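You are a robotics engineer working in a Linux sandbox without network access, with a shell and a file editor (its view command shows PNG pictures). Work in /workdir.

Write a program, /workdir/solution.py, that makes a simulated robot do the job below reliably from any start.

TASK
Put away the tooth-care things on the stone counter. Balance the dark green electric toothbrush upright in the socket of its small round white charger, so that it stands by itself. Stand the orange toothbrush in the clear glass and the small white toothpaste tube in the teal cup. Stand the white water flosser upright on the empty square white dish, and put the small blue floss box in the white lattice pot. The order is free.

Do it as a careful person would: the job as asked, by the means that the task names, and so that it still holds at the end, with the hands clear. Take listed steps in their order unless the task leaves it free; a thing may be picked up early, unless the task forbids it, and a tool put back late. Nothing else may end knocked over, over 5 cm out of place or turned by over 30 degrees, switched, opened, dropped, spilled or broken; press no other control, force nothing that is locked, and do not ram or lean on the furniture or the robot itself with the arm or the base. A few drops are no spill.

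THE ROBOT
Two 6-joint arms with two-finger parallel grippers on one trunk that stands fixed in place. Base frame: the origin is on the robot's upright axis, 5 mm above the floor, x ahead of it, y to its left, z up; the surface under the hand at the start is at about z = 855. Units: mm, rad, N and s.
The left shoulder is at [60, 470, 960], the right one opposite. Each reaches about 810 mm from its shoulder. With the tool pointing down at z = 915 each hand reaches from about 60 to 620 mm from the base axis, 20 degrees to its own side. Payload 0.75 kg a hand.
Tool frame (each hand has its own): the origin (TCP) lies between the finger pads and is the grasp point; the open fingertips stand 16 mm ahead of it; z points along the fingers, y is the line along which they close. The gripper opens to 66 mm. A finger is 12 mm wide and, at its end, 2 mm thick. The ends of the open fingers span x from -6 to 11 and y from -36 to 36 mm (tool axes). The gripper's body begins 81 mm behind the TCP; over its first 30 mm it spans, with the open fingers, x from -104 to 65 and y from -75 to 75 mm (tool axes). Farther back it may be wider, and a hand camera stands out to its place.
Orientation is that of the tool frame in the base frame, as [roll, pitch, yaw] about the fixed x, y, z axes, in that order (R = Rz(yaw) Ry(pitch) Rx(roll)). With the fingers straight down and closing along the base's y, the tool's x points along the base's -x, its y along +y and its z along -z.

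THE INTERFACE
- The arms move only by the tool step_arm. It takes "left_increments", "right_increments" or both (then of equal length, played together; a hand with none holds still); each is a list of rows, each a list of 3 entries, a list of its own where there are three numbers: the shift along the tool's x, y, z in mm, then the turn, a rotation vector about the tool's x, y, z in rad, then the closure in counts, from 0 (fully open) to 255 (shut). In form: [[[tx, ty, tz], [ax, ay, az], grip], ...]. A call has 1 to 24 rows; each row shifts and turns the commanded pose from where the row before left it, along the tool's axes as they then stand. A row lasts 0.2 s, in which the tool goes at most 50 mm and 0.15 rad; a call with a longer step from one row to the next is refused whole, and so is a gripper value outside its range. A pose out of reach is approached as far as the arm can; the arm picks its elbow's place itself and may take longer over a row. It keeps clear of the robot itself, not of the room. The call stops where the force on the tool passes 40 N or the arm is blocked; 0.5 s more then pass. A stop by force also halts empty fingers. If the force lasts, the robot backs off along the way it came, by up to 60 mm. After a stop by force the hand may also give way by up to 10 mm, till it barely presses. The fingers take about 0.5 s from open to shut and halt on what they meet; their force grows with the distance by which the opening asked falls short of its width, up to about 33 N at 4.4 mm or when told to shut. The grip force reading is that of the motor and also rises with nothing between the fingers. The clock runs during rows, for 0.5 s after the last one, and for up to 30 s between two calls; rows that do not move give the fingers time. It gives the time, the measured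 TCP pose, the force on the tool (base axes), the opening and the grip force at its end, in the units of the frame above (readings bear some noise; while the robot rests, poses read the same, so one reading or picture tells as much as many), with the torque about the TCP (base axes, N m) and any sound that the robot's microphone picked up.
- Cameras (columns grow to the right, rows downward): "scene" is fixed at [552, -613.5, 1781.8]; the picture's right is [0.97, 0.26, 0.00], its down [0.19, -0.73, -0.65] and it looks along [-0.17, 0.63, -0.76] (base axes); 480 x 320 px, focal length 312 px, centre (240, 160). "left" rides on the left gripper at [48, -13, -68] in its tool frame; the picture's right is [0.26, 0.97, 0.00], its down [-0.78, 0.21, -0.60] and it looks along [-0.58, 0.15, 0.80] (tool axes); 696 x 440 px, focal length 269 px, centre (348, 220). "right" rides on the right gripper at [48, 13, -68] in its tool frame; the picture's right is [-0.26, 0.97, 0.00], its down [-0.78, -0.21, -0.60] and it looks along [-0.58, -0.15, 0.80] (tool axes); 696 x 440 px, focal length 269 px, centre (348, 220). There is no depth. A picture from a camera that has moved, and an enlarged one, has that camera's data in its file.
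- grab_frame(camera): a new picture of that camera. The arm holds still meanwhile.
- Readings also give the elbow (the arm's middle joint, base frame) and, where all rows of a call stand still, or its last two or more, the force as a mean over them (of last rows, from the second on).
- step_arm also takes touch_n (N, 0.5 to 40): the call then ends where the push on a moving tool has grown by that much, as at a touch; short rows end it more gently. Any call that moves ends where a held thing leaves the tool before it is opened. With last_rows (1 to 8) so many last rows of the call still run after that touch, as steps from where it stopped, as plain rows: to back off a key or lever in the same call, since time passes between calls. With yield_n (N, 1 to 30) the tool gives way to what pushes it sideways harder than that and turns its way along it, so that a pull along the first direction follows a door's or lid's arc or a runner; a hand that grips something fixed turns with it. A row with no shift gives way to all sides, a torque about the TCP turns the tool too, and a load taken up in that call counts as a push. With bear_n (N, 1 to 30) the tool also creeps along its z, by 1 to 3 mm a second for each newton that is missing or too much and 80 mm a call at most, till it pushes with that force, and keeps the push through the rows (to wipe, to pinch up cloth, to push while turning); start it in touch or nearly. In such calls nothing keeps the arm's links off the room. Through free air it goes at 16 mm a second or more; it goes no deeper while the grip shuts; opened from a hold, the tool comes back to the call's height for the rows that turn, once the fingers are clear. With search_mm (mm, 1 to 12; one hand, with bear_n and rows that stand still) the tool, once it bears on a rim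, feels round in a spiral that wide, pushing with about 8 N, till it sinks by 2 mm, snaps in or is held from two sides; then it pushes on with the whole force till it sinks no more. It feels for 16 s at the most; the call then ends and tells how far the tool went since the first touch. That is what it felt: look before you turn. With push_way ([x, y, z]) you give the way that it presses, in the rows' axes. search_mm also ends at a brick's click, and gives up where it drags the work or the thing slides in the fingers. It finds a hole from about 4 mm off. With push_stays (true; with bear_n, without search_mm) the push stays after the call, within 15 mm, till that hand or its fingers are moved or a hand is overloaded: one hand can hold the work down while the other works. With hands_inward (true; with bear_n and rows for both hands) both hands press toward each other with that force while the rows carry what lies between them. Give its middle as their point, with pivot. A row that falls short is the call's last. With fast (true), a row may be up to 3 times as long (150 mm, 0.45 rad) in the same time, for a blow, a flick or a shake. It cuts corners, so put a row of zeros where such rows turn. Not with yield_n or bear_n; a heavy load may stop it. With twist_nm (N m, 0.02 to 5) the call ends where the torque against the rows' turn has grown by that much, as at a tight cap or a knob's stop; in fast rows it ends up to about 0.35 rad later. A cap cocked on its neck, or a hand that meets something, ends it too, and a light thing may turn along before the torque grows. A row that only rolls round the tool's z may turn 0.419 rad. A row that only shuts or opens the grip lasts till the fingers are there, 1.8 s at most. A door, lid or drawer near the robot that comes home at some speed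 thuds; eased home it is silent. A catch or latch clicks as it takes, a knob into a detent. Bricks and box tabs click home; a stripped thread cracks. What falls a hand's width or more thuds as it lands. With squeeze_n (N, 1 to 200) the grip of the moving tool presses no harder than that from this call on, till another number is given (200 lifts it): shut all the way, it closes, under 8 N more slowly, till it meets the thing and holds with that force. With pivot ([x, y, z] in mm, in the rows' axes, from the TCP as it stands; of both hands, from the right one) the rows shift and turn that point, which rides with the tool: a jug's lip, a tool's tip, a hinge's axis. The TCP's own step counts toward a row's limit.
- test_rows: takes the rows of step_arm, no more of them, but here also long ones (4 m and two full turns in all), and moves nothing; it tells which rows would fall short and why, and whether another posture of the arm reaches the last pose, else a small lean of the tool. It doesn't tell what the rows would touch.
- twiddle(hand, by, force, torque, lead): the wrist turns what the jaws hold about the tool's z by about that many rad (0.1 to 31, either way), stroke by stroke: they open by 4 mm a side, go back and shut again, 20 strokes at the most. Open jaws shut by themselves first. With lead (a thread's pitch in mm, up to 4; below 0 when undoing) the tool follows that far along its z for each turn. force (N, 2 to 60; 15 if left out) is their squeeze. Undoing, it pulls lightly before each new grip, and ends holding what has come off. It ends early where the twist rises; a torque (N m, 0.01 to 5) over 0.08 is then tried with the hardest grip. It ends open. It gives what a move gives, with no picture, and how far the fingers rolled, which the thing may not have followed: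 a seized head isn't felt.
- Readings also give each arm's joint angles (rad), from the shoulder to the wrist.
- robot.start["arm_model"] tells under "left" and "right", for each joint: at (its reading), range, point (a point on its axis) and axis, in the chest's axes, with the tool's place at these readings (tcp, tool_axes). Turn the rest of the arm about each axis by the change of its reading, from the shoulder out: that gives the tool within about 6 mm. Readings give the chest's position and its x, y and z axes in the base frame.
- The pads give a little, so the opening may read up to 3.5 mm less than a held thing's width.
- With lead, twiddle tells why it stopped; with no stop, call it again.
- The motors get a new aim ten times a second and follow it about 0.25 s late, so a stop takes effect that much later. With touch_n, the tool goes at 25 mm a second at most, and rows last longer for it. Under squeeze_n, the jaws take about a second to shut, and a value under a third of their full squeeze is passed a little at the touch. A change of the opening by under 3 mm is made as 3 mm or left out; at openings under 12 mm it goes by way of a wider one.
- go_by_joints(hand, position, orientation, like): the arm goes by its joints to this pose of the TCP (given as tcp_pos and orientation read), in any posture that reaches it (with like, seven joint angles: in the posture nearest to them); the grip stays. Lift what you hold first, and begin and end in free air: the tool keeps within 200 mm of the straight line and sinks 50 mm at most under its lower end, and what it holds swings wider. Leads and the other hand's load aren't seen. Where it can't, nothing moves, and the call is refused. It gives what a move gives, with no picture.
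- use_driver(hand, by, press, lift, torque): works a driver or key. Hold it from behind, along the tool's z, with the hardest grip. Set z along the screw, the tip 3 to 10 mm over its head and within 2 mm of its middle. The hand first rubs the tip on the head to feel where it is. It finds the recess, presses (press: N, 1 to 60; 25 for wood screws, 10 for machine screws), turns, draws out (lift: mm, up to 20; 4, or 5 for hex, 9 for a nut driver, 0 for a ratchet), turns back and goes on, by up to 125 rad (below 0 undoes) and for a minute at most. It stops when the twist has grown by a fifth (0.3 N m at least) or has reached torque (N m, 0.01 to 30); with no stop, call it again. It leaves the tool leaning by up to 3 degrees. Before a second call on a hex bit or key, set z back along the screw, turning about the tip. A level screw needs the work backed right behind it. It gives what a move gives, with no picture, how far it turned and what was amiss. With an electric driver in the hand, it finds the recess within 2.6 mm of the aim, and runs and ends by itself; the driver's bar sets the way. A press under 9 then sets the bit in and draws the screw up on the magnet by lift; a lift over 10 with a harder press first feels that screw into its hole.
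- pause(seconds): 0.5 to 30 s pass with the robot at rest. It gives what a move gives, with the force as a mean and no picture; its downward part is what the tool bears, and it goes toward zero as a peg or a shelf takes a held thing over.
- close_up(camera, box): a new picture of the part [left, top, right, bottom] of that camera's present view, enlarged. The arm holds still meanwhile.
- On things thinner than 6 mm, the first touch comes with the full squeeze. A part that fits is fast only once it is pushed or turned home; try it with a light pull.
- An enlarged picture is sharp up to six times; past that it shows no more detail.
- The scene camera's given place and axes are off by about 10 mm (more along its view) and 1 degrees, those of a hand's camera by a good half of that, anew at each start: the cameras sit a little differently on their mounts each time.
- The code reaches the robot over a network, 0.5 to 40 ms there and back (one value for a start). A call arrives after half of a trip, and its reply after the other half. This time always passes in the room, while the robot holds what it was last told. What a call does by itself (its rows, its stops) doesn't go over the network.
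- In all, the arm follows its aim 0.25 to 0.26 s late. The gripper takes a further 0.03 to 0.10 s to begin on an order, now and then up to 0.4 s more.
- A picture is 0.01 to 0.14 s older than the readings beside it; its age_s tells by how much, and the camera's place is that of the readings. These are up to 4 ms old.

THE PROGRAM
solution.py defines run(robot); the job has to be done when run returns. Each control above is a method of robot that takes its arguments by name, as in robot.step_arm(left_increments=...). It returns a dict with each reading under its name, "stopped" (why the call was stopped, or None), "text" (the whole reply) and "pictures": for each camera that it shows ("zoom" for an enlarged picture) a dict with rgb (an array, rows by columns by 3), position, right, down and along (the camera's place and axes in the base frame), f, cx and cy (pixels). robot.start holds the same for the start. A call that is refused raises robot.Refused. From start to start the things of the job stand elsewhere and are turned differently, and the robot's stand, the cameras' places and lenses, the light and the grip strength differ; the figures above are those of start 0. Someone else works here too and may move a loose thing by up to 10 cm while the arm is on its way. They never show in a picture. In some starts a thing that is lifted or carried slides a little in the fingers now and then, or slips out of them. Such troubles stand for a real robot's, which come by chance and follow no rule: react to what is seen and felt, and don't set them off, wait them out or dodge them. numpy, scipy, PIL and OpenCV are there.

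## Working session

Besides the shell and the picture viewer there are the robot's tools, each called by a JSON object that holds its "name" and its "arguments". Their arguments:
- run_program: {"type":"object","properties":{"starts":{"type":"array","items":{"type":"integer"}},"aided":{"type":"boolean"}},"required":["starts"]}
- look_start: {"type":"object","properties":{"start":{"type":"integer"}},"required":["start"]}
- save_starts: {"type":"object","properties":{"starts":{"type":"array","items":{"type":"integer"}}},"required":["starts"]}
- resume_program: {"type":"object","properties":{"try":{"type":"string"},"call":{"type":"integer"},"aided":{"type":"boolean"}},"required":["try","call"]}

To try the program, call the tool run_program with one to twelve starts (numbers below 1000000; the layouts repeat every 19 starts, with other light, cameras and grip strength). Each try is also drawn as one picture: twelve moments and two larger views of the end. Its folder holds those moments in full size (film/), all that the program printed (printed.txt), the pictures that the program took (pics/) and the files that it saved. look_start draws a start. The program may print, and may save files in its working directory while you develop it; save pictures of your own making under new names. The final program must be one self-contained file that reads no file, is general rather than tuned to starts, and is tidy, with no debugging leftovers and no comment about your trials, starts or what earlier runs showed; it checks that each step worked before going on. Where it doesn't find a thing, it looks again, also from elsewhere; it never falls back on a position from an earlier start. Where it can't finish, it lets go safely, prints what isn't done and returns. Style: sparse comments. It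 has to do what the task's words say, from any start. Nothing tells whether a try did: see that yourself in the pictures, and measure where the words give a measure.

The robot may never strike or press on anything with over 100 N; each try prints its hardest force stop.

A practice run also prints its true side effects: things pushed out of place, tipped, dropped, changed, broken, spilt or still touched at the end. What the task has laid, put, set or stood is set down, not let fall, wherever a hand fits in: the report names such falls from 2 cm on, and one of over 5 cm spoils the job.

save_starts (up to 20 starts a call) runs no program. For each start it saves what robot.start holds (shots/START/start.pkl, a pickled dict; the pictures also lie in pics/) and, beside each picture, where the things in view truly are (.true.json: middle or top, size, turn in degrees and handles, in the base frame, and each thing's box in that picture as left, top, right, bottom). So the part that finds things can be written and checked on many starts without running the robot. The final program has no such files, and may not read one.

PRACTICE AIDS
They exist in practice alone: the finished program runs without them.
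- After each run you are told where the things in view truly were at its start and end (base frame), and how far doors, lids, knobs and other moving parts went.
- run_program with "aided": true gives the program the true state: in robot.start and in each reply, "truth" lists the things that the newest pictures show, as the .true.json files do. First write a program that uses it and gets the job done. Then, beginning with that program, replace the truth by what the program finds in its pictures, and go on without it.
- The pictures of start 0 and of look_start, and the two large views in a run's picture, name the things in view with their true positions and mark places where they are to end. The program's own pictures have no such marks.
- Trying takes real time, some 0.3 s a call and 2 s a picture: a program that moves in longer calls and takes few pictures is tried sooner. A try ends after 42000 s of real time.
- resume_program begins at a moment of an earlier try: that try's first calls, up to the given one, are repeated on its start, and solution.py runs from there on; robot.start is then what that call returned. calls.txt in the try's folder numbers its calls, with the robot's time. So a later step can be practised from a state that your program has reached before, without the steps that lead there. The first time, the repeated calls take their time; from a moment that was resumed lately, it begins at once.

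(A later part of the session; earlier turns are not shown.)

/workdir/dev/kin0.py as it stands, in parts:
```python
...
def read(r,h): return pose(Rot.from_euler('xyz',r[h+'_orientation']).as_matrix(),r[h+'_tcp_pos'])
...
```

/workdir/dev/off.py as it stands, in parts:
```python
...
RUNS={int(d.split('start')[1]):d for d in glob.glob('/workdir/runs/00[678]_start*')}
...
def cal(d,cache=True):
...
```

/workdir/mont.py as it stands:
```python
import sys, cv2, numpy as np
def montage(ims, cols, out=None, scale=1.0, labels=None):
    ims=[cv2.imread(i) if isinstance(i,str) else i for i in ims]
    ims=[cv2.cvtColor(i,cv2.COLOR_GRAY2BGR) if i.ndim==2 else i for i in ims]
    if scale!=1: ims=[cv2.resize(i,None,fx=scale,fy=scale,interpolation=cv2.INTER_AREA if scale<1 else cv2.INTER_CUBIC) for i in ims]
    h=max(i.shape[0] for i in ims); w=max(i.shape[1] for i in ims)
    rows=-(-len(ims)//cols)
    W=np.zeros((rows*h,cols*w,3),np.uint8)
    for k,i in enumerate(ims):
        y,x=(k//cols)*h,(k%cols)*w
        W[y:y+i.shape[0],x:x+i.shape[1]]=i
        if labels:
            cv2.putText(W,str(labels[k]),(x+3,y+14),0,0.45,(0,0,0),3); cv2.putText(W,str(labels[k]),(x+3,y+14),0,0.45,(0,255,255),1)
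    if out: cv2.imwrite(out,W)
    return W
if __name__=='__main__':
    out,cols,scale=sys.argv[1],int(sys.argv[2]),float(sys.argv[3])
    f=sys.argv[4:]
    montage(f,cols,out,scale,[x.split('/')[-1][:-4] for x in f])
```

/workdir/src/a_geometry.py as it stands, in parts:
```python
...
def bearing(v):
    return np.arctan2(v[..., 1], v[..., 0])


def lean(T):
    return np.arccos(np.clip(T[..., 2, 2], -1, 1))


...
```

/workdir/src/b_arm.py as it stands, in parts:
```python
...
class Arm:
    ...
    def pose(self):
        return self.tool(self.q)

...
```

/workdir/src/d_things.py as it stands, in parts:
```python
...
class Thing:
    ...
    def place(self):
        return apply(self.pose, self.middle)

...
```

```bash
cd /workdir && cat src/c_stone.py
```

```text
# ---------------------------------------------------------------- pictures and the map of the stone

def camera_frame(picture):
    u, _, v = np.linalg.svd(np.stack([picture['right'], picture['down'], picture['along']], 1))
    return frame(u @ v, picture['position'])


# Hue in degrees and a trapezium of strengths, both of the log chroma less the stone's.
COLOURS = {'white': (127, (.02, .14, .38, .52)), 'green': (171, (.1, .2, .5, .7)), 'teal': (172, (.25, .45, 3, 4)),
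           'blue': (131, (.38, .58, 3, 4)), 'orange': (-58, (.17, .35, 3, 4))}


def chroma(rgb):
    logs = np.log(rgb.astype(np.float32) + 8)
    return logs[..., ::2] - logs[..., 1:2]


def edge_tensor(rgb):
    smooth = blur(rgb.astype(np.float32), .9)
    layers = np.dstack([1.5 * chroma(smooth), .7 * np.log(smooth.mean(2) + 8)])
    dx, dy = (cv2.Scharr(layers, -1, *d, scale=1 / 32) for d in ((1, 0), (0, 1)))
    xx, yy, xy = (dx * dx).sum(2), (dy * dy).sum(2), (dx * dy).sum(2)
    return np.dstack([xx - yy, 2 * xy, xx + yy])


def sample(image, pixels):
    pixels = pixels.astype(np.float32)
    return cv2.remap(image, pixels.reshape(len(pixels), -1, 2), None, cv2.INTER_LINEAR).reshape(
        pixels.shape[:-1] + image.shape[2:])


class View:
    def __init__(self, picture, arms, arm=None):
        self.rgb = np.asarray(picture['rgb'])
        self.f = picture['f']
        self.centre = np.array([picture['cx'], picture['cy']]) - .5
        self.T = arm.camera(arm.motors, arm.errors) if arm else camera_frame(picture)
        self.arm = arm
        self.states = {a: copy.copy(a) for a in arms}
        self.motors = arm.motors if arm else None
        self.tint = np.zeros(2)

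    def robot(self):
        for arm, state in self.states.items():
            state.errors = arm.errors
        solids = [solid for arm, state in self.states.items() if arm is not self.arm for solid in state.solids()]
        if self.arm:
            correction = self.T @ inv(self.arm.camera(self.motors, self.arm.errors))
            solids += [(part, correction @ T) for part, T in self.states[self.arm].solids()[-2:]]
        return solids

    @property
    def size(self):
        return np.array(self.rgb.shape[1::-1])

    def depth(self, points):
        return (points - self.T[:3, 3]) @ self.T[:3, 2]

    def project(self, points, T=None):
        T = self.T if T is None else T
        p = (points - T[:3, 3]) @ T[:3, :3]
        return p[..., :2] / np.maximum(p[..., 2:], 1.) * self.f + self.centre

    def cast(self, pixels, z, T=None):
        T = self.T if T is None else T
        rays = np.c_[(pixels - self.centre) / self.f, np.ones(len(pixels))] @ T[:3, :3].T
        return T[:3, 3] + rays * ((z - T[2, 3]) / rays[:, 2:])

    def from_above(self, image, z, corner, shape, cell):
        """`image` laid onto the level plane at z; rows run along x and columns along y."""
        K = np.array([[self.f, 0, self.centre[0]], [0, self.f, self.centre[1]], [0, 0, 1]])
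        H = K @ self.T[:3, :3].T @ np.c_[[0, cell, 0], [cell, 0, 0], np.r_[corner, z] - self.T[:3, 3]]
        flat = cv2.warpPerspective(image, H, (int(shape[1]), int(shape[0])),
                                   flags=cv2.INTER_LINEAR | cv2.WARP_INVERSE_MAP)
        i, j = np.ogrid[:shape[0], :shape[1]]
        flat[H[2, 0] * j + H[2, 1] * i + H[2, 2] < 20] = 0
        return flat

    def shows(self, points, border=2):
        u = self.project(points)
        return (self.depth(points) > 15) & (u > border).all(-1) & (u < self.size - 1 - border).all(-1)

    def cut(self, points, margin, cell):
        """The part of the view around `points`, at no less than `cell` mm a pixel."""
        scale = max(self.depth(points).mean(), 30) / self.f
        u = self.project(points)
        low = np.clip(u.min(0) - margin / scale, 0, self.size - 16).astype(int)
        high = np.clip(u.max(0) + margin / scale, low + 16, self.size).astype(int)
        k = int(np.clip(round(cell / scale), 1, (high - low).min() // 8))
        count = (high - low) // k
        part = copy.copy(self)
        part.robot = self.robot
        part.rgb = cv2.resize(self.rgb[low[1]:low[1] + k * count[1], low[0]:low[0] + k * count[0]].astype(np.float32),
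                              tuple(count.tolist()), interpolation=cv2.INTER_AREA)
        part.f, part.centre = self.f / k, (self.centre - low + .5) / k - .5
        part.edges = edge_tensor(part.rgb)
        part.noise = 5 * np.percentile(part.edges[..., 2], 25) + 1e-5
        return part

    def evidence(self, colour):
        hue, strengths = COLOURS[colour]
        c = chroma(self.rgb) - self.tint.astype(np.float32)
        along, across = np.moveaxis(c @ rot_z(rad(hue))[:2, :2].astype(np.float32), -1, 0)
        e = np.interp(along, strengths, (0, 1, 1, 0)) * np.clip(2 - np.abs(across) / (.03 + .2 * np.abs(along)), 0, 1)
        return (e * (self.rgb[..., 1] > (70 if colour == 'white' else 12))).astype(np.float32)

    def unblocked(self):
        mask = np.ones(self.rgb.shape[:2], np.float32)
        for part, T in self.robot:
            points = apply(T, part.points)
            if (self.depth(points) > 8).sum() > 2:
                outline = cv2.convexHull(self.project(points[self.depth(points) > 8]).astype(np.int32))
                cv2.fillConvexPoly(mask, outline, 0)
        return mask

    def smooth_stone(self):
        c = blur(self.rgb.astype(np.float32), 1.)
        logs = np.log(c + 8)
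        steep = np.hypot(cv2.Sobel(logs, -1, 1, 0), cv2.Sobel(logs, -1, 0, 1)).max(2) > .26
        r, g, b = cv2.split(c)
        warm = (r > .97 * g) & (g > .95 * b) & (r > 1.1 * b) & (r > 60)
        return cv2.erode((warm & ~steep).astype(np.uint8), np.ones((5, 5), np.uint8))


def match_patches(pattern, mask, wanted, wanted_mask, half, reach, step, least):
    """Rows of (row, column, shift along rows, shift along columns) of the patches found again in `wanted`."""
    side = 2 * half
    usable = (cv2.blur(mask, (side, side)) > .6) & (cv2.blur(wanted_mask, (side, side)) > .35)
    padded = np.pad(wanted, reach)
    energy = cv2.boxFilter(padded * padded, -1, (side, side), normalize=False)
    found = []
    for i, j in np.argwhere(usable[half:-half:step, half:-half:step]) * step + half:
        patch = pattern[i - half:i + half, j - half:j + half]
        own = (patch * patch).sum()
        c = cv2.matchTemplate(padded[i - half:i + half + 2 * reach, j - half:j + half + 2 * reach], patch, cv2.TM_CCORR)
        c /= np.sqrt(np.maximum(energy[i:i + 2 * reach + 1, j:j + 2 * reach + 1], .3 * own) * own) + 1e-6
        y, x = np.unravel_index(c.argmax(), c.shape)
        if c[y, x] > least and 0 < min(x, y) and max(x, y) < 2 * reach:
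            found.append([i - .5, j - .5, y - reach + peak_shift(*c[y - 1:y + 2, x]),
                          x - reach + peak_shift(*c[y, x - 1:x + 2])])
    return np.reshape(found, (-1, 4))


def peak_shift(before, at, after):
    return .5 * (before - after) / (before - 2 * at + after - 1e-9)


class Stone:
    """The counter top's height and its pattern, at 1 mm a cell."""
    CORNER, SHAPE = np.array([240., -900.]), (720, 1800)

    def __init__(self, z, views):
        self.z = z
        total, weight = np.zeros((2, *self.SHAPE), np.float32)
        for view in views:
            pattern, mask = self.pattern_in(view)
            share = 1 if view.arm else 3
            total += share * pattern
            weight += share * mask
        self.pattern = total / (weight + .5)
        self.mask = (weight > 0).astype(np.float32)

    def pattern_in(self, view):
        if not hasattr(view, 'stone'):
            view.stone = cv2.merge([np.log(view.rgb.astype(np.float32) + 8).mean(2),
                                    view.smooth_stone().astype(np.float32)])
        grey, mask = cv2.split(view.from_above(view.stone, self.z, self.CORNER, self.SHAPE, 1))
        x, y, h = (view.T[:3, 3] - np.r_[self.CORNER, self.z])
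        i, j = np.ogrid[:self.SHAPE[0], :self.SHAPE[1]]
        sharp = (i - x) ** 2 + (j - y) ** 2 + h * h < 6 * view.f * h
        mask = ((mask > .99) & sharp).astype(np.float32)
        fine, wide = (blur(grey * mask, s) / (blur(mask, s) + 1e-6) for s in (1.2, 5))
        return np.tanh((fine - wide) * mask / .025), mask

    def pairs(self, view, coarse):
        """Pixels of `view` and the points of the map that they show."""
        layers = [*self.pattern_in(view), self.pattern, self.mask]
        if coarse:
            layers = [np.ascontiguousarray(blur(a, 1.5)[::2, ::2]) for a in layers]
            found = 2 * match_patches(*layers, half=17, reach=45, step=9, least=.4)
        else:
            found = match_patches(*layers, half=17, reach=9, step=14, least=.5)
        if len(found) < 10:
            return None
        seen, true = found[:, :2] + self.CORNER, found[:, :2] + found[:, 2:] + self.CORNER
        agree = cv2.findHomography(seen, true, cv2.RANSAC, 4. if coarse else 1.2, maxIters=4000)[1].ravel() > 0
        if agree.sum() < (16 if coarse else 10):
            return None
        level = np.full(agree.sum(), self.z)
        return view.project(np.c_[seen[agree], level]), np.c_[true[agree], level]

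    def locate(self, view, stages=(False,), mm=3., angle=.01):
        """Corrects view.T by the pattern and returns the matches, or None."""
        expected = view.T
        spread = np.repeat([angle, mm], 3)
        for coarse in stages:
            found = self.pairs(view, coarse)
            if found is None:
                view.T = expected
                return None
            pixels, points = found
            fit = least_squares(lambda x: np.r_[(view.project(points, nudged(expected, x * spread)) - pixels).ravel(), x],
                                np.zeros(6), loss='soft_l1', f_scale=2. if coarse else 1.)
            view.T = nudged(expected, fit.x * spread)
        if np.abs(fit.x).max() > 4 or np.median(np.abs(fit.fun[:-6])) > 1:
            view.T = expected
            return None
        return found


def calibrate(overview, nominal, z, arms, views):
    """Finds the scene camera's pose, the counter's height and the arms' errors together."""
    spread = np.r_[rad([1.] * 3), 10, 10, 20, 30, Arm.SPREAD, Arm.SPREAD]
    x, matches, stone = np.zeros(len(spread)), {}, Stone(z, [overview])

    def errors_of(x, arm):
        return (x * spread)[7:].reshape(2, -1)[arms.index(arm)]

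    def misfit(x):
        scene, level, rows = nudged(nominal, (x * spread)[:6]), z + x[6] * spread[6], [x]
        for arm in arms:
            own = [view for view in matches if view.arm is arm]
            cameras = arm.camera(np.reshape([view.motors for view in own], (-1, 6)), errors_of(x, arm))
            for view, T in zip(own, cameras):
                here, there = matches[view]
                rows.append((view.project(overview.cast(there, level, scene), T) - here).ravel())
        return np.concatenate(rows)

    for _ in range(2):
        for view in views:
            sure = sum(v.arm is view.arm for v in matches) >= 4 and x.any()
            found = stone.locate(view) if sure else None
            found = found or stone.locate(view, (True, False, False), 25., .08)
            matches.pop(view, None)
            if found:
                some = np.linspace(0, len(found[0]) - 1, min(len(found[0]), 100)).astype(int)
                matches[view] = found[0][some], overview.project(found[1][some])
        x = least_squares(misfit, x, loss='soft_l1', f_scale=5., max_nfev=15).x
        fit = least_squares(misfit, x, loss='cauchy', f_scale=2., max_nfev=15)
        x = fit.x
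        overview.T = nudged(nominal, (x * spread)[:6])
        stone = Stone(z + x[6] * spread[6], [overview])
        for view in views:
            view.T = view.arm.camera(view.motors, errors_of(x, view.arm))
    information = fit.jac.T @ fit.jac / np.outer(spread, spread)
    for k, arm in enumerate(arms):
        own = slice(7 + 18 * k, 25 + 18 * k)
        arm.errors, arm.doubt = errors_of(x, arm), 4 * inv(information[own, own])
    placed = [view for view in views if stone.locate(view)]
    return Stone(stone.z, [overview] + placed), placed
```

```bash
cd /workdir && cat src/d_things.py src/e_sight.py
```

```text
# ---------------------------------------------------------------- the things

UPRIGHT = np.eye(3)
ON_SIDE = rot_x(np.pi / 2), rot_x(-np.pi / 2)


class Thing:
    """A shape made of convex parts. Its origin is the middle of its foot, and z is up when it stands."""
    name = colour = None
    rests = (UPRIGHT,)
    symmetry = 1  # how many turns about z look alike; 0 for a round thing
    forms = (0,)
    size_spread = .015

    def __init__(self):
        self.pose = None
        self.shape_as(self.forms[0], 1.)

    def shape_as(self, form, scale):
        self.form, self.scale = form, scale
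        self.parts = list(self.shape())
        self.points = np.concatenate([part.points for part in self.parts])
        self.middle = (self.points.min(0) + self.points.max(0)) / 2
        self.radius = norm(self.points - self.middle, axis=1).max()
        self.field = None

    def part(self, points, colour=None, cavity=None, rims=(), clear=False):
        s = self.scale
        return Part(s * points, colour, None if cavity is None else s * cavity, [s * rim for rim in rims], clear)

    @property
    def place(self):
        return apply(self.pose, self.middle)

    def resting(self, R, x, y, z):
        return frame(R, np.r_[[x, y] - (R @ self.middle)[:2], z - (self.points @ R[2]).min()])

    def exact_distance(self, points):
        return np.min([part.distance(points) for part in self.parts], 0)

    def distance(self, points, pose=None):
        """Signed distances of points of the room, up to 30 mm."""
        low, high = self.points.min(0) - 30, self.points.max(0) + 30
        if self.field is None:
            cells = grid(*[np.arange(a, b + 2, 2) for a, b in zip(low, high)])
            self.field = np.array([self.exact_distance(layer) for layer in cells]).clip(max=30)
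        local = apply(inv(self.pose if pose is None else pose), points)
        near = ((local > low) & (local < high)).all(-1)
        d = np.full(near.shape, 30.)
        d[near] = map_coordinates(self.field, (local[near] - low).T / 2, order=1)
        return d


class ElectricBrush(Thing):
    name, colour, symmetry = 'electric toothbrush', 'green', 0
    rests = (UPRIGHT, ON_SIDE[0])

    def shape(self):
        yield self.part(rings((0, 13.8), (2, 14.1), (100, 13.6), (117, 12.6), (143, 9), (150, 4.5)), 'green')
        yield self.part(rings((148, 4.4), (221, 4), sides=12), 'white')


class OrangeBrush(Thing):
    name, colour = 'orange toothbrush', 'orange'
    rests = ON_SIDE

    def shape(self):
        yield self.part(rings((0, 3.8), (50, 5.3), (92, 3.7), sides=12), 'orange')
        yield self.part(np.r_[rings((90, 3.7), sides=12), rings((152, 2.8), at=(-3, 0), sides=12)], 'orange')
        yield self.part(block((-5, -1), (-5.5, 5.5), (150, 180)), 'orange')
        yield self.part(block((-1, 9), (-4, 4), (153, 177)), 'white')


class Tube(Thing):
    name, colour, symmetry = 'toothpaste tube', 'white', 2
    rests = (UPRIGHT, rot_x(np.pi / 2 + .1))

    def shape(self):
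        yield self.part(np.r_[rings((12.5, 10.6)), block((-14, 14), (-.6, .6), (84, 86))], 'white')
        yield self.part(rings((0, 10.3), (12.5, 10.3)), 'teal')


class Flosser(Thing):
    name, colour = 'water flosser', 'white'
    rests = (UPRIGHT, rot_y(rad(-18)) @ ON_SIDE[0], rot_y(rad(-18)) @ ON_SIDE[1])

    def shape(self):
        yield self.part(block((-41.6, -11.6), (-16.4, 16.4), (0, 150), 6.5), 'white')
        yield self.part(rings((0, 28), (90.5, 29), at=(15, 0)), 'white', rims=[rings((90.5, 29), at=(15, 0))], clear=True)
        yield self.part(rings((149, 3), (212, 3), at=(-26.7, 0), sides=8))
        yield self.part(swollen([(-26.7, 0, 212), (-9.7, 0, 231.5)], 3))
        yield self.part(rings((-13, 7.5), (-8, 7.5), at=(125, 0), sides=12)[:, ::-1], 'teal')


class FlossBox(Thing):
    name, colour, size_spread = 'floss box', 'blue', .06
    forms = tuple(rad([0, 11, 21]))

    def shape(self):
        hinge = frame(rot_y(-self.form), (-23, 0, 13.5))
        yield self.part(block((-23, 23), (-23, 23), (0, 13), 4), 'blue')
        yield self.part(apply(hinge, block((0, 46), (-23, 23), (.5, 4.5), 1.5)), 'blue')
        yield self.part(apply(hinge, block((45, 50), (-7, 7), (1.5, 4))), 'blue')


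class Cup(Thing):
    name, colour, symmetry = 'teal cup', 'teal', 0
    floor, rim, mouth = 4., 100., 33.

    def shape(self):
        yield self.part(rings((0, 30), (100, 36)), self.colour, rings((4, 27), (200, 39.2)),
                        [rings((100, 36)), rings((100, 33)), rings((4, 27))], clear=self.colour == 'white')


class Glass(Cup):
    name, colour = 'glass', 'white'


class Pot(Thing):
    name, colour, symmetry, size_spread = 'lattice pot', 'white', 0, .05
    floor, rim, mouth = 4., 83., 36.

    def shape(self):
        yield self.part(rings((0, 40.6), (83, 41)), 'white', rings((4, 35.5), (200, 35.5)),
                        [rings((80, 41), (83, 41)), rings((81.5, 35.4))], clear=True)


class Charger(Thing):
    name, colour, symmetry = 'charger', 'white', 0
    floor, rim, mouth = 12., 28., 16.

    def shape(self):
        yield self.part(rings((0, 33), (8.5, 33), (12, 29.7)), 'white')
        yield self.part(rings((11, 21.7), (26, 21.7), (27.5, 18.5)), 'white', rings((12, 16), (90, 16)),
                        [rings((27.5, 16.3))])


class Dish(Thing):
    name, colour, symmetry = 'dish', 'white', 4
    floor, rim, mouth = 3., 8., 48.

    def shape(self):
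        def outline(z, half):
            return np.concatenate([rings((z, 14), at=at) for at in itertools.product((14 - half, half - 14), repeat=2)])
        yield self.part(np.r_[outline(0, 54), outline(8, 55)], 'white', np.r_[outline(3, 51), outline(90, 51)])


# ---------------------------------------------------------------- finding things in pictures

def contour(thing, pose, view, others, step=3.):
    """The visible edge points of a thing in its own frame, and their normals in the picture."""
    points, normals = [], []
    for corners in [c for part in thing.parts for c in (part.points, *part.rims)]:
        u = view.project(apply(pose, corners))
        order = cv2.convexHull(u.astype(np.float32), returnPoints=False).ravel()
        order = np.r_[order, order[0]]
        sides = np.diff(u[order], axis=0)
        way = np.r_[0, np.cumsum(norm(sides, axis=1) + 1e-6)]
        length = way[-1] * abs(view.depth(apply(pose, corners)).mean()) / view.f
        at = np.linspace(0, way[-1], int(np.clip(length / step, 4, 150)), endpoint=False) + 1e-7
        points.append(np.stack([np.interp(at, way, c) for c in corners[order].T], 1))
        normals.append(unit(sides[np.searchsorted(way, at) - 1])[:, ::-1] * [1, -1])
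    points, normals = np.concatenate(points), np.concatenate(normals)
    placed = apply(pose, points)
    seen = view.shows(placed)
    solids = [(part, pose) for part in thing.parts] + [(part, o.pose) for o in others for part in o.parts] + view.robot
    for part, T in solids:
        if seen.any():
            seen[seen] = ~part.hides((placed[seen] - T[:3, 3]) @ T[:3, :3], (view.T[:3, 3] - T[:3, 3]) @ T[:3, :3])
    return points[seen], normals[seen], seen.mean()


def edge_strength(view, pixels, normals):
    """How much more the picture changes along the normals than across them, and the change in all."""
    a, b, total = np.moveaxis(sample(view.edges, pixels), -1, 0)
    x, y = np.moveaxis(normals, -1, 0)
    return a * (x * x - y * y) + b * 2 * x * y, total


def edge_match(view, pixels, normals):
    directed, total = edge_strength(view, pixels, normals)
    return directed / (total + view.noise)


class Sighting:
    """Pictures of the place where a thing is thought to be."""

    def __init__(self, thing, pose, views, others, cell, margin=25., most=8):
        self.thing, self.others = thing, [o for o in others if o is not thing and o.pose is not None]
        points = apply(pose, thing.points)
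        worth = [contour(thing, pose, v, self.others, 10.)[2] * min(v.f * cell / v.depth(points).mean(), 1) ** .5
                 if v.shows(points).any() and v.depth(points).min() > 5 else 0 for v in views]
        self.views = [views[k].cut(points, margin, cell) for k in np.argsort(worth)[::-1][:most] if worth[k] > .04]

    def contours(self, pose, step=3.):
        found = [(view, *contour(self.thing, pose, view, self.others, step)) for view in self.views]
        return [c for c in found if len(c[1]) > 3]

    def best_shift(self, pose, shifts):
        total, count = np.zeros(len(shifts)), 10
        for view, points, normals, _ in self.contours(pose, 6.):
            total += edge_match(view, view.project(apply(pose, points) + shifts[:, None]), normals).sum(1)
            count += len(points)
        return total.max() / count, shifted(pose, shifts[total.argmax()])

    def fit(self, pose, spread, reaches=(5., 2.5, 1.5), about=None):
        """Draws the outline onto the nearest edges; `spread` is the freedom of turn, shift and size in frame `about`."""
        about = frame(p=apply(pose, self.thing.middle)) if about is None else about
        inner, x = inv(about) @ pose, np.zeros(7)

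        def posed(x):
            return nudged(about, x * spread) @ inner @ np.diag(np.r_[[1 + x[6] * spread[6]] * 3, 1])

        for reach in reaches:
            marks = []
            for view, points, normals, _ in self.contours(nudged(about, x * spread) @ inner):
                placed = apply(posed(x), points)
                cell = view.depth(placed).mean() / view.f
                span = max(reach / cell, 1.8)
                steps = np.linspace(-span, span, 31)
                pixels = view.project(placed)
                directed, _ = edge_strength(view, pixels[:, None] + normals[:, None] * steps[:, None], normals[:, None])
                mid = directed[:, 1:-1]
                peak = (mid > directed[:, :-2]) & (mid >= directed[:, 2:]) & (mid > .5 * view.noise)
                merit = peak * (mid.clip(0) / (mid.clip(0) + 6 * view.noise)) ** .5 * (1 - .6 * (steps[1:-1] / span) ** 2)
                i = np.flatnonzero(merit.max(1) > 0)
                j = merit[i].argmax(1) + 1
                offset = steps[j] + peak_shift(*(directed[i, j + d] for d in (-1, 0, 1))) * span / 15
                marks.append((view, points[i], normals[i], pixels[i] + normals[i] * offset[:, None],
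                              cell / np.hypot(.2 * reach, .4 * cell), merit[i, j - 1]))
            if not marks:
                break

            def misfit(x):
                T = posed(x)
                return np.concatenate([((view.project(apply(T, points)) - edge) * normals).sum(1) * weight
                                       for view, points, normals, edge, weight, _ in marks])
            J = np.stack([misfit(x + d) - misfit(x) for d in .01 * np.eye(7)], 1) / .01
            for _ in range(4):
                r = misfit(x)
                w = .3 * np.concatenate([m[5] for m in marks]) / (1 + r * r / 4)
                x = x - np.linalg.solve((J.T * w) @ J + np.eye(7), (J.T * w) @ r + x)
        return nudged(about, x * spread) @ inner, 1 + x[6] * spread[6]

    def support(self, pose):
        """How well edges and colours bear the pose out (0 to 1), and how many whole outlines are in sight."""
        edges, colours, sight = [0.], [0.], 0.
        for view, points, normals, share in self.contours(pose):
            edges += edge_match(view, view.project(apply(pose, points)), normals).tolist()
            owner = np.argmin([part.distance(points) for part in self.thing.parts], 0)
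            for k, part in enumerate(self.thing.parts):
                if part.colour and (owner == k).any():
                    inside = points[owner == k] + .4 * (part.middle - points[owner == k])
                    colours += sample(view.evidence(part.colour), view.project(apply(pose, inside))).tolist()
            sight += share
        self.last = np.mean(edges), np.mean(colours)
        return np.mean(edges) * min(1., 2.5 * np.mean(colours)), sight


def freedom(thing, pose, shift=5., size=False):
    """The spread of a fit for a thing that rests on the counter."""
    standing = lean(pose) < .1
    tilt = 1e-5 if standing else .03
    yaw = 1e-5 if standing and not thing.symmetry else .15
    return np.array([tilt, tilt, yaw, shift, shift, .3, thing.size_spread if size else 1e-6])


class Area:
    """A box of the counter, cut into cells."""

    def __init__(self, z, low, high, cell):
        self.z, self.corner, self.cell = z, low, cell
        self.cells = grid(*(np.arange(a, b, cell) for a, b in zip(low, high)))
        self.shape = self.cells.shape[:2]

    def flat(self, view, image, height):
        return view.from_above(image, self.z + height, self.corner, self.shape, self.cell)

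    def sharpness(self, view):
        distance = np.hypot(norm(self.cells - view.T[:2, 3], axis=-1), view.T[2, 3] - self.z)
        return (np.minimum(1.3 * view.f / distance, 1) ** 2).astype(np.float32)


def rim_scores(thing, views, area):
    score = np.zeros(area.shape, np.float32)
    for rim in thing.parts[-1].rims:
        height, radius = rim[:, 2].max(), rim[:, 0].max()
        total, weight = np.zeros((*area.shape, 2), np.float32), np.zeros(area.shape, np.float32)
        for view in views:
            w = cv2.erode(area.flat(view, view.unblocked(), height), np.ones((7, 7))) * area.sharpness(view) ** 2
            if w.max() > .05:
                edges = edge_tensor(area.flat(view, view.rgb, height))
                total += edges[..., :2] * (w / (edges[..., 2] + 2e-4))[..., None]
                weight += w
        span = np.arange(-35, 36) * area.cell
        offsets = grid(span, span)[..., ::-1]
        ring = np.exp(-(norm(offsets, axis=-1) - radius) ** 2 / 4)
        for k, wave in enumerate((np.cos, np.sin)):
            score += cv2.filter2D(total[..., k] / (weight + .5), -1, ring * wave(2 * bearing(offsets)) / ring.sum())
    return score, np.broadcast_to(UPRIGHT, (*area.shape, 3, 3))


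def colour_scores(thing, rests, views, area):
    """How far the thing's colours stand out from their surroundings at each cell, and at which turn."""
    heights, reach = np.array([5, 14, 28, 48, 70, 95, 130, 180]), int((thing.radius + 50) / area.cell)
    votes = {}
    for colour in {part.colour for part in thing.parts} - {None}:
        total = np.zeros((len(heights), *area.shape, 2), np.float32)
        for view in views:
            free = view.unblocked()
            layers = blur(cv2.merge([view.evidence(colour) * free, free]), 1.)
            total += area.sharpness(view)[..., None] * np.array([area.flat(view, layers, h) for h in heights])
        votes[colour] = np.pad(total[..., 0] / (total[..., 1] + .05), ((0, 0), (reach, reach), (reach, reach)), 'edge')

    def mean_vote(colour, points):
        ij = (points[:, :2] / area.cell).round().astype(int) + reach
        levels = np.abs(points[:, 2:] - heights).argmin(1)
        return sum(votes[colour][k, i:, j:][:area.shape[0], :area.shape[1]] for (i, j), k in zip(ij, levels)) / len(ij)

    cloud = np.random.default_rng(0).uniform(thing.points.min(0) - 25, thing.points.max(0) + 25, (20000, 3))
    around = cloud[np.abs(outside_by(planes_of(thing.points), cloud) - 18) < 6][:80]
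    inside = {c: cloud[np.min([p.distance(cloud) for p in thing.parts if p.colour == c], 0) < 0][:40] for c in votes}
    best, turns = np.zeros(area.shape), np.zeros((*area.shape, 3, 3))
    for rest in rests:
        alike = thing.symmetry if rest is UPRIGHT else 1
        for yaw in np.arange(0, 360 / alike, 20 if rest is UPRIGHT else 8) if alike else [0]:
            T = thing.resting(rot_z(rad(yaw)) @ rest, 0, 0, 0)
            beside = apply(T, around)
            beside = beside[(beside[:, 2] > -8) & (beside[:, 2] < apply(T, thing.points)[:, 2].max() + 8)]
            score = np.prod([(mean_vote(c, apply(T, inside[c])) - (.7 if c == 'white' else 1.5) * mean_vote(c, beside)
                              ).clip(0) + .01 for c in votes], 0)
            turns[score > best] = T[:3, :3]
            best = np.maximum(best, score)
    return best, turns


def likely_poses(thing, rests, views, others, z, low, high):
    rimmed = thing.parts[-1].rims
    area = Area(z, low - thing.radius, high + thing.radius, 1.5 if rimmed else 4.)
    score, turns = rim_scores(thing, views, area) if rimmed else colour_scores(thing, rests, views, area)
    score[((area.cells < low) | (area.cells > high)).any(-1)] = -1
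    for other in others:
        room = .35 * (np.ptp(other.points[:, 1]) + np.ptp(thing.points[:, 1]))
        score[norm(area.cells - other.place[:2], axis=-1) < room] = -1
    for _ in range(12 if thing.colour == 'white' else 5):
        at = np.unravel_index(score.argmax(), score.shape)
        if score[at] > 0:
            yield thing.resting(turns[at], *area.cells[at], z)
        score[norm(area.cells - area.cells[at], axis=-1) < 30] = -1


def search(thing, rests, views, others, z, low, high, measure=False):
    """The best supported resting pose within a box of the counter, as (support, pose, form, scale)."""
    shifts = grid(np.arange(-18, 19, 2), np.arange(-18, 19, 2), [0]).reshape(-1, 3)
    others, rough = [o for o in others if o is not thing and o.pose is not None], []
    for pose in likely_poses(thing, rests, views, others, z, low, high):
        sighting = Sighting(thing, pose, views, others, 1.5, 45.)
        yaws = [-8, -4, 0, 4, 8] if lean(pose) > .1 else np.arange(0, 360 / thing.symmetry, 15) if thing.symmetry else [0]
        pivot = frame(p=apply(pose, thing.middle))
        _, pose = max((sighting.best_shift(pivot @ frame(rot_z(rad(yaw))) @ inv(pivot) @ pose, shifts) for yaw in yaws),
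                      key=lambda found: found[0])
        if all(norm(o.place - apply(pose, thing.middle)) > 25 for o in others):
            rough.append((sighting.support(pose)[0], pose))
    found, (form, scale) = [], (thing.form, thing.scale)
    for _, pose in sorted(rough, key=lambda r: -r[0])[:3]:
        sighting = Sighting(thing, pose, views, others, .8)
        for each in thing.forms if measure else [form]:
            for quarter in range(4 if len(thing.forms) > 1 else 1):
                fitted = pose @ frame(rot_z(quarter * np.pi / 2))
                thing.shape_as(each, scale)
                for reaches in (5., 3.), (2., 1.5):
                    fitted, grown = sighting.fit(fitted, freedom(thing, pose, size=measure), reaches)
                    thing.shape_as(each, thing.scale * grown)
                support, sight = sighting.support(fitted)
                oddity = ((thing.scale - 1) / (thing.size_spread + .03)) ** 2
                found.append((support * min(1., 2 * sight) - .03 * oddity, fitted, each, thing.scale, sighting.last))
    thing.shape_as(form, scale)
    return sorted(found, key=lambda f: -f[0])
```

```bash
cd /workdir && cat dev/off.py dev/collect2.py dev/t13.py
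```

```text
import pickle,json,sys,time,os,glob
sys.path.insert(0,'/workdir')
from mont import montage
for f in sorted(glob.glob('/workdir/src/*.py')): exec(compile(open(f).read(),f,'exec'))
np.set_printoptions(linewidth=200,suppress=True,precision=2)
cv2.setNumThreads(1)
RUNS={int(d.split('start')[1]):d for d in glob.glob('/workdir/runs/00[678]_start*')}
def show(ims,cols,out='/workdir/v/a.png',scale=1.,labels=None):
    montage([np.ascontiguousarray(i[...,::-1]) if i.ndim==3 else i for i in ims],cols,out,scale,labels)
def cal(d,cache=True):
    if cache and os.path.exists(d+'/cal2.pkl'): return pickle.load(open(d+'/cal2.pkl','rb'))
    L=pickle.load(open(d+'/log.pkl','rb'))
    A={n:Arm(n,L['start']) for n in('left','right')}; arms=list(A.values()); views=[]
    ov=View(L['mosaic'],arms)
    for n,r,p,*z in L['sweep']+L['shots']:
        for a in arms: a.update(r)
        views.append(View(p,arms,A[n])); views[-1].zooms=z[0] if z else {}
    stone,placed=calibrate(ov,ov.T.copy(),855.,arms,views)
    P=grid(np.arange(430,600,12),np.arange(-500,500,12),[stone.z]).reshape(-1,3)
    for a in arms+[None]:
        vs=[v for v in views+[ov] if v.arm is a]; c=[]
        for v in vs:
            u=v.project(P[v.shows(P)]).astype(int); u=u[v.smooth_stone()[u[:,1],u[:,0]]>0]; c.append(chroma(v.rgb[u[:,1],u[:,0]]))
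        for v in vs: v.tint=np.median(np.concatenate(c),0)
    ov.zooms=L['scene']; zooms={}
    for v in views+[ov]:
        v.__dict__.pop('stone',None)
        for n,p in v.__dict__.pop('zooms').items():
            w=View(p,arms,v.arm); w.T=v.T; w.tint=v.tint; w.motors=v.motors; w.states=v.states if v.arm else views[-1].states
            zooms.setdefault(n,[]).append(w)
    out=(L['truth'],arms,ov,stone,views,zooms)
    pickle.dump(out,open(d+'/cal2.pkl','wb'))
    return out
NAMES={Cup:'rinsing cup',ElectricBrush:'electric toothbrush',OrangeBrush:'toothbrush',FlossBox:'dental floss box',Flosser:'water flosser',Pot:'lattice pot',Dish:'tablet dish',Tube:'toothpaste tube',Charger:'toothbrush charger',Glass:'tooth glass'}
def overlay(thing,pose,views,others=(),px=300,n=6):
    S=Sighting(thing,pose,views,others,.3,15,n); ims=[]
    for v,P,N,_ in S.contours(pose,2.):
        k=px/v.size.max(); im=cv2.resize(v.rgb,None,fx=k,fy=k,interpolation=cv2.INTER_CUBIC).clip(0,255).astype(np.uint8)
        for u in (v.project(apply(pose,P))+.5)*k: im[min(int(u[1]),im.shape[0]-1),min(int(u[0]),im.shape[1]-1)]=(255,0,0)
        ims.append(im)
    return ims+[np.zeros((8,8,3),np.uint8)]*(n-len(ims))
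import pickle, time
class Rig0:
    def __init__(s,robot):
        s.robot=robot; s.arms=[Arm(n,robot.start) for n in('left','right')]; s.last=robot.start
    def play(s,paths,rest=0,**kw):
        n=max(len(p) for p in paths.values())+rest
        rows={}
        for a,p in paths.items():
            T0=a.tool(a.aim); R=[]
            for k in range(n):
                m=p[min(k,len(p)-1)]; T=a.tool(m); D=inv(T0)@T; T0=T
                R.append([D[:3,3].tolist(),turn_vector(D[:3,:3]).tolist(),a.closure])
            a.aim=m; rows[a.name+'_increments']=R
        for i in range(0,n,24):
            r=s.robot.step_arm(**{k:v[i:i+24] for k,v in rows.items()},**kw)
            if r['stopped']: print('STOP',r['stopped'])
        for a in s.arms: a.update(r)
        s.last=r
        return r
    def jp(s,a,m,mm=45,ang=.14):
        n=1
        while True:
            Q=[a.aim+(m-a.aim)*k/n for k in range(n+1)]; Ts=[a.tool(q) for q in Q]
            w=max(max(np.divide(apart(A,B),(mm,ang))) for A,B in zip(Ts,Ts[1:])); w=max(w,np.abs(m-a.aim).max()/n/.2)
            if w<=1: return Q[1:]
            n=int(n*w)+1
    def mosaic(s,n=4):
        base=View(s.robot.start['pictures']['scene']); W,H=base.size
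        x,y,z=np.meshgrid(np.arange(260,960,20),np.arange(-900,900,20),[855,1100])
        u=base.project(np.stack([x,y,z],-1).reshape(-1,3))*n//base.size
        rgb=cv2.resize(base.rgb,None,fx=n,fy=n)
        for i,j in set(map(tuple,u.astype(int).tolist())):
            if 0<=i<n and 0<=j<n:
                rgb[j*H:(j+1)*H,i*W:(i+1)*W]=s.robot.close_up(camera='scene',box=[float(v) for v in(W*i/n,H*j/n,W*(i+1)/n,H*(j+1)/n)])['pictures']['zoom']['rgb']
        p=dict(s.robot.start['pictures']['scene']); p.update(rgb=rgb,f=p['f']*n,cx=p['cx']*n,cy=p['cy']*n)
        return p
SWEEP=[[.99,-.35,1.67,-.12,1.26,.21],[.65,-.1,1.41,-.08,1.32,-1.17],[-.16,.42,.91,1.,1.65,-2.7],[-.33,.23,1.08,.78,1.81,-2.2],[-.3,-.52,1.72,.38,1.66,-.7],[-.14,-.6,1.83,.38,1.53,.81],[-.09,-.5,1.81,.99,1.42,1.49],[1.31,-.36,1.63,-.5,1.49,2.38]]
def sweep(rig,log):
    log['mosaic']=rig.mosaic(); ov=View(log['mosaic'])
    views=[]; log['sweep']=[]
    for a in rig.arms: a.closure=245
    for q in SWEEP:
        r=rig.play({a:rig.jp(a,np.array(q)) for a in rig.arms},1)
        for a in rig.arms:
            p=rig.robot.grab_frame(camera=a.name)['pictures'][a.name]; views.append(View(p,a)); log['sweep'].append((a.name,r,p))
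    return ov,views
def zoom(rig,cam,view,X,k):
    u=view.project(np.array(X,float))+.5; h=view.size/k/2; u=np.clip(u,h,view.size-h)
    return rig.robot.close_up(camera=cam,box=[float(x) for x in np.r_[u-h,u+h]])['pictures']['zoom']
exec(open('/workdir/dev/off.py').read())
ks=[int(a) for a in sys.argv[2:]] or sorted(RUNS)
for k in ks[int(sys.argv[1])::2]:
    tr,arms,ov,stone,views,zooms=cal(RUNS[k]); things=[C() for C in NAMES]; s=''; t0=time.time(); off=None
    for t in things:
        F=search(t,t.rests[:2] if isinstance(t,OrangeBrush) else t.rests[:1],[ov]+views,things,stone.z,np.array([280,-700]),np.array([780,720]),True)
        sc,t.pose,form,scale,last=F[0]; t.shape_as(form,scale)
        T=tr[NAMES[type(t)]]; d=(t.place-T.get('centre',T.get('top')))[:2]
        rival=max([f[0] for f in F if norm(apply(f[1],t.middle)-t.place)>15]+[0])
        s+=' %s%s %d/%d(%d)'%('***' if norm(d)>14 else '',type(t).__name__[:3]+type(t).__name__[-1],100*sc,100*rival,100*last[1])
    print(k,'t%d'%(time.time()-t0),s,flush=True)
    pickle.dump(things,open(RUNS[k]+'/things.pkl','wb'))
```

View /workdir/start0/pics/000_scene.png

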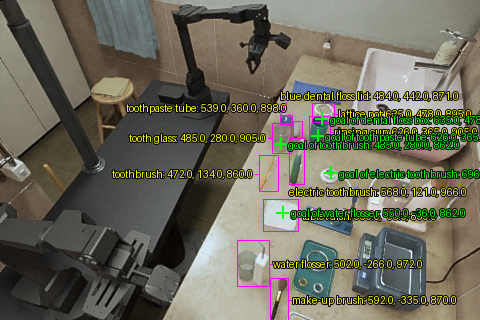

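```bash
cd /workdir && cat dev/run5.py; ls runs runs/008* | head -60; cat mont.py; cat > dev/t18.py <<'E'
exec(open('/workdir/dev/off.py').read())
for k in sorted(RUNS):
    th=pickle.load(open(RUNS[k]+'/things.pkl','rb'))
    print(k,' '.join('%s(%d,%d%s)'%(type(t).__name__[:3]+type(t).__name__[-1],*t.place[:2],',%d'%np.degrees(bearing(t.pose[:3,0])) if t.symmetry and lean(t.pose)<.1 else '') for t in th))
tr,arms,ov,stone,views,zooms=cal(RUNS[19])
print(arms[0].low,arms[0].high)
for n,t in tr.items(): print(n,{k:v for k,v in t.items() if k not in('name',)})
cv2.imwrite('v/a.png',ov.rgb[...,::-1])
E
python3 dev/t18.py
```

```text
def run(robot):
    np.set_printoptions(linewidth=200,suppress=True,precision=1)
    rig=Rig0(robot); log={'start':robot.start,'shots':[],'sweep':[]}; L,R=rig.arms
    t0=time.time()
    log['mosaic']=rig.mosaic(); ov=View(log['mosaic']); views=[]
    for k,q in enumerate(SWEEP):
        for a in rig.arms: a.closure=0 if k<4 else 255
        r=rig.play({a:rig.jp(a,np.array(q)) for a in rig.arms},1)
        for a in rig.arms:
            p=robot.grab_frame(camera=a.name)['pictures'][a.name]; views.append(View(p,a)); log['sweep'].append((a.name,r,p))
    pickle.dump(log,open('log.pkl','wb'))
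    stone,placed=calibrate(ov,ov.T.copy(),855.,rig.arms,views)
    print('cal',round(time.time()-t0),round(stone.z,1),len(placed))
    truth={t['name']:t for r in [robot.start]+[s[1] for s in log['sweep']] for t in r.get('truth',[])}
    names=['electric toothbrush','toothbrush charger','toothbrush','tooth glass','toothpaste tube','rinsing cup','water flosser','tablet dish','dental floss box','lattice pot']
    def go(d):
        return rig.play({a:rig.jp(a,a.postures(T)[0]-a.offset) for a,T in d.items()},1)
    def zooms(cam,v,far):
        out={}
        for n in names:
            if n not in truth: continue
            X=np.array(truth[n].get('centre',truth[n].get('top'))); u=v.project(X); d=v.depth(X)
            if d>50 and norm(X-v.T[:3,3])<far and (u>0).all() and (u<v.size).all():
                k=np.clip(v.size[1]/(v.f*(max(max(truth[n]['size']),70)+90)/d),1.2,6)
                out[n]=zoom(rig,cam,v,X,k)
        return out
    home=np.array([.0,-.4,1.6,0,1.6,0])
    rig.play({a:rig.jp(a,home) for a in rig.arms})
    for a in rig.arms:
        for x,y,z,yaw,pitch in((330,150,1150,0,50),(310,130,960,0.2,25),(310,40,930,0.,20),(310,130,1150,0,50)):
            go({a:frame(pointing(a.side*yaw,rad(pitch),0),[x,y*a.side,z])})
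            r=robot.grab_frame(camera=a.name); p=r['pictures'][a.name]
            truth.update({t['name']:t for t in r.get('truth',[])})
            log['shots'].append((a.name,rig.last,p,zooms(a.name,View(p,a),700)))
        rig.play({a:rig.jp(a,home)})
    for q in([.3,-.2,1.5,.2,1.4,.3],[.3,-.2,1.5,.2,1.4,.3],[.1,-.4,1.6,0,1.5,0]):
        q=np.array(q); T=L.tool(q); t=rig.last['time']
        r=robot.go_by_joints(hand='left',position=T[:3,3].tolist(),orientation=Rotation.from_matrix(T[:3,:3]).as_euler('xyz').tolist(),like=np.insert(q,2,0).tolist())
        L.update(r); L.aim=q; print(round(r['time']-t,1),1e3*(L.motors-q),r['text'][:200].split('\n')[0])
        rig.play({L:rig.jp(L,q-.1)}); rig.play({L:rig.jp(L,q)},1); print('  again',1e3*(L.motors-q))
    sc=View(robot.start['pictures']['scene']); sc.T=ov.T
    log['scene']=zooms('scene',sc,5000); log['truth']=truth
    pickle.dump(log,open('log.pkl','wb')); print(round(time.time()-t0),[n for n in names if n not in truth])
runs:
002_start7
003_start0
004_start12
005_start12
006_start19
006_start20
006_start21
006_start22
007_start23
007_start24
007_start25
007_start26
007_start27
007_start28
007_start29
007_start30
007_start31
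007_start32
007_start33
007_start34
008_start35
008_start36
008_start37
009_start25

runs/008_start35:
cal2.pkl
calls.txt
film
film.png
log.pkl
pics
printed.txt
solution.py
things.pkl

runs/008_start36:
cal2.pkl
calls.txt
film
film.png
log.pkl
pics
printed.txt
solution.py
things.pkl

runs/008_start37:
cal2.pkl
calls.txt
film
film.png
log.pkl
pics
printed.txt
solution.py
things.pkl
import sys, cv2, numpy as np
def montage(ims, cols, out=None, scale=1.0, labels=None):
    ims=[cv2.imread(i) if isinstance(i,str) else i for i in ims]
    ims=[cv2.cvtColor(i,cv2.COLOR_GRAY2BGR) if i.ndim==2 else i for i in ims]
    if scale!=1: ims=[cv2.resize(i,None,fx=scale,fy=scale,interpolation=cv2.INTER_AREA if scale<1 else cv2.INTER_CUBIC) for i in ims]
    h=max(i.shape[0] for i in ims); w=max(i.shape[1] for i in ims)
    rows=-(-len(ims)//cols)
    W=np.zeros((rows*h,cols*w,3),np.uint8)
    for k,i in enumerate(ims):
        y,x=(k//cols)*h,(k%cols)*w
        W[y:y+i.shape[0],x:x+i.shape[1]]=i
        if labels:
            cv2.putText(W,str(labels[k]),(x+3,y+14),0,0.45,(0,0,0),3); cv2.putText(W,str(labels[k]),(x+3,y+14),0,0.45,(0,255,255),1)
    if out: cv2.imwrite(out,W)
    return W
if __name__=='__main__':
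    out,cols,scale=sys.argv[1],int(sys.argv[2]),float(sys.argv[3])
    f=sys.argv[4:]
    montage(f,cols,out,scale,[x.split('/')[-1][:-4] for x in f])
19 Cupp(620,367) Eleh(562,122) Orah(466,136) Flox(478,443,-2) Flor(497,-264,165) Pott(628,479) Dish(544,-34,91) Tube(533,361,176) Char(690,177) Glas(479,281)
20 Cupp(573,220) Eleh(579,17) Orah(482,13) Flox(487,359,62) Flor(442,-207,-29) Pott(585,345) Dish(583,-140,89) Tube(388,256,177) Char(695,96) Glas(594,112)
21 Cupp(530,147) Eleh(523,-52) Orah(427,-42) Flox(377,280,158) Flor(538,-350,124) Pott(553,294) Dish(507,-170,15) Tube(414,157,67) Char(648,8) Glas(552,33)
22 Cupp(485,31) Eleh(518,-152) Orah(421,-143) Flox(447,287,89) Flor(508,-434,-126) Pott(439,164) Dish(503,-275,0) Tube(371,55,-174) Char(643,-91) Glas(538,-75)
23 Cupp(585,270) Eleh(545,6) Orah(447,10) Flox(446,263,-88) Flor(398,-226,-58) Pott(596,410) Dish(543,-133,89) Tube(450,348,117) Char(666,75) Glas(543,97)
24 Cupp(525,62) Eleh(512,-147) Orah(415,-142) Flox(368,296,123) Flor(343,-327,-64) Pott(537,238) Dish(502,-290,14) Tube(448,152,-108) Char(634,-80) Glas(549,-67)
25 Cupp(488,205) Eleh(509,11) Orah(412,16) Flox(415,379,-108) Flor(422,-333,-167) Pott(513,368) Dish(496,-92,92) Tube(488,293,150) Char(632,77) Glas(533,105)
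26 Cupp(532,205) Eleh(489,-4) Orah(391,-6) Flox(399,431,51) Flor(453,-297,-150) Pott(441,318) Dish(474,-88,91) Tube(328,126,-97) Char(605,71) Glas(423,165)
27 Cupp(551,184) Eleh(545,-1) Orah(447,2) Flox(395,363,81) Flor(565,-274,-77) Pott(550,390) Dish(543,-141,89) Tube(384,102,141) Char(666,67) Glas(570,69)
28 Cupp(522,95) Eleh(467,-128) Orah(371,-114) Flox(386,154,62) Flor(434,-415,-106) Pott(537,297) Dish(450,-222,88) Tube(412,61,17) Char(595,-72) Glas(467,-45)
29 Cupp(510,-20) Eleh(543,-221) Orah(446,-211) Flox(428,111,-116) Flor(492,-486,30) Pott(559,172) Dish(534,-361,85) Tube(378,40,116) Char(668,-161) Glas(546,-143)
30 Cupp(616,349) Eleh(563,37) Orah(467,47) Flox(520,332,58) Flor(496,-306,-114) Pott(623,458) Dish(544,-116,76) Tube(416,313,36) Char(688,96) Glas(475,201)
31 Cupp(564,34) Eleh(576,-180) Orah(479,-184) Flox(475,244,166) Flor(556,-525,152) Pott(578,235) Dish(582,-295,83) Tube(483,-36,-80) Char(691,-102) Glas(552,-103)
32 Cupp(517,83) Eleh(485,-108) Orah(387,-108) Flox(411,310,-50) Flor(396,-429,166) Pott(501,187) Dish(495,-260,2) Tube(374,113,142) Char(602,-32) Glas(454,-28)
33 Cupp(624,478) Eleh(574,271) Orah(477,273) Flox(446,457,25) Flor(404,54,-94) Pott(573,602) Dish(570,152,12) Tube(470,556,65) Char(693,343) Glas(597,348)
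34 Cupp(513,208) Eleh(521,11) Orah(424,4) Flox(351,439,117) Flor(385,-180,-85) Pott(509,395) Dish(527,-132,95) Tube(331,168,22) Char(635,92) Glas(494,106)
35 Cupp(518,264) Eleh(524,86) Orah(427,89) Flox(343,357,-91) Flor(398,-192,-60) Pott(539,459) Dish(522,-10,88) Tube(361,249,122) Char(645,155) Glas(537,165)
36 Cupp(516,169) Eleh(512,2) Orah(415,6) Flox(400,419,65) Flor(502,-316,118) Pott(533,337) Dish(511,-137,89) Tube(399,210,51) Char(633,70) Glas(534,74)
37 Cupp(460,194) Eleh(548,-3) Orah(450,-1) Flox(453,388,142) Flor(501,-308,-141) Pott(578,418) Dish(549,-142,0) Tube(443,314,47) Char(667,67) Glas(555,87)
[-3.05 -1.82  0.03 -3.05 -1.83 -3.05] [3.05 1.22 3.11 3.05 2.2  3.05]
electric toothbrush {'centre': [568.0, 121.0, 966.0], 'size': [30.0, 30.0, 222.0], 'yaw': 83.0, 'tilt': 0, 'foot_top_z': [855.0, 1077.0]}
toothbrush charger {'top': [696.0, 176.0, 867.0], 'size': [32.0, 32.0], 'yaw': -97.0}
toothbrush {'centre': [472.0, 134.0, 860.0], 'size': [180.0, 15.0, 11.0], 'yaw': 83.0, 'tilt': 6, 'foot_top_z': [853.0, 867.0]}
tooth glass {'centre': [485.0, 280.0, 905.0], 'size': [72.0, 70.0, 100.0], 'yaw': -100.0, 'tilt': 0, 'foot_top_z': [855.0, 955.0]}
toothpaste tube {'centre': [539.0, 360.0, 898.0], 'size': [32.0, 21.0, 87.0], 'yaw': -3.0, 'tilt': 0, 'foot_top_z': [855.0, 942.0]}
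rinsing cup {'centre': [626.0, 365.0, 905.0], 'size': [72.0, 70.0, 100.0], 'yaw': 140.0, 'tilt': 0, 'foot_top_z': [855.0, 955.0]}
water flosser {'centre': [502.0, -266.0, 972.0], 'size': [60.0, 87.0, 234.0], 'yaw': -104.0, 'tilt': 0, 'foot_top_z': [855.0, 1089.0]}
tablet dish {'centre': [550.0, -36.0, 859.0], 'size': [110.0, 110.0, 8.0], 'yaw': -89.0, 'tilt': 0, 'foot_top_z': [855.0, 863.0]}
dental floss box {'centre': [484.0, 442.0, 862.0], 'size': [46.0, 46.0, 13.0], 'yaw': 88.0, 'tilt': 0, 'foot_top_z': [855.0, 868.0]}
lattice pot {'centre': [635.0, 478.0, 895.0], 'size': [78.0, 78.0, 79.0], 'yaw': -14.0, 'tilt': 0, 'foot_top_z': [855.0, 934.0]}
blue dental floss lid {'centre': [484.0, 442.0, 871.0], 'handles': [[508.0, 441.0, 871.0]], 'moves': 'turns', 'axis': [-0.04, -1.0, 0.0], 'pivot': [461.0, 443.0, 868.0], 'now': -0.0, 'shut_open': [0.0, 120.0]}
nail gel brush {'centre': [592.0, -602.0, 861.0], 'size': [151.0, 11.0, 11.0], 'yaw': 87.0, 'tilt': 0, 'foot_top_z': [855.0, 866.0]}
make-up sponge {'centre': [561.0, -674.0, 867.0], 'corners': [[546.0, -647.0, 867.0], [541.0, -696.0, 867.0], [576.0, -700.0, 867.0], [581.0, -650.0, 867.0]], 'top_z': 879.0}
make-up brush {'centre': [592.0, -335.0, 870.0], 'size': [164.0, 30.0, 30.0], 'yaw': 85.0, 'tilt': 9, 'foot_top_z': [853.0, 887.0]}
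water flosser button {'centre': [513.0, -268.0, 980.0], 'handles': [[510.0, -268.0, 980.0]], 'moves': 'slides', 'axis': [0.97, -0.24, 0.0], 'now': -0.0, 'shut_open': [0.0, 3.0]}
brush head {'centre': [578.0, 120.0, 1068.0], 'moves': 'turns', 'axis': [-0.99, 0.12, 0.0], 'pivot': [568.0, 121.0, 1068.0], 'now': -40.0, 'shut_open': [-40.0, 40.0]}
gold ring {'centre': [656.0, -247.0, 862.0], 'size': [27.0, 27.0, 7.0], 'yaw': 83.0, 'tilt': 0, 'foot_top_z': [858.0, 865.0]}
wax disc {'centre': [652.0, -416.0, 866.0], 'size': [42.0, 42.0, 13.0], 'yaw': 83.0, 'tilt': 0, 'foot_top_z': [859.0, 872.0]}
nail gel pot {'centre': [666.0, -545.0, 864.0], 'size': [45.0, 45.0, 19.0], 'yaw': 83.0, 'tilt': 0, 'foot_top_z': [855.0, 874.0]}
```

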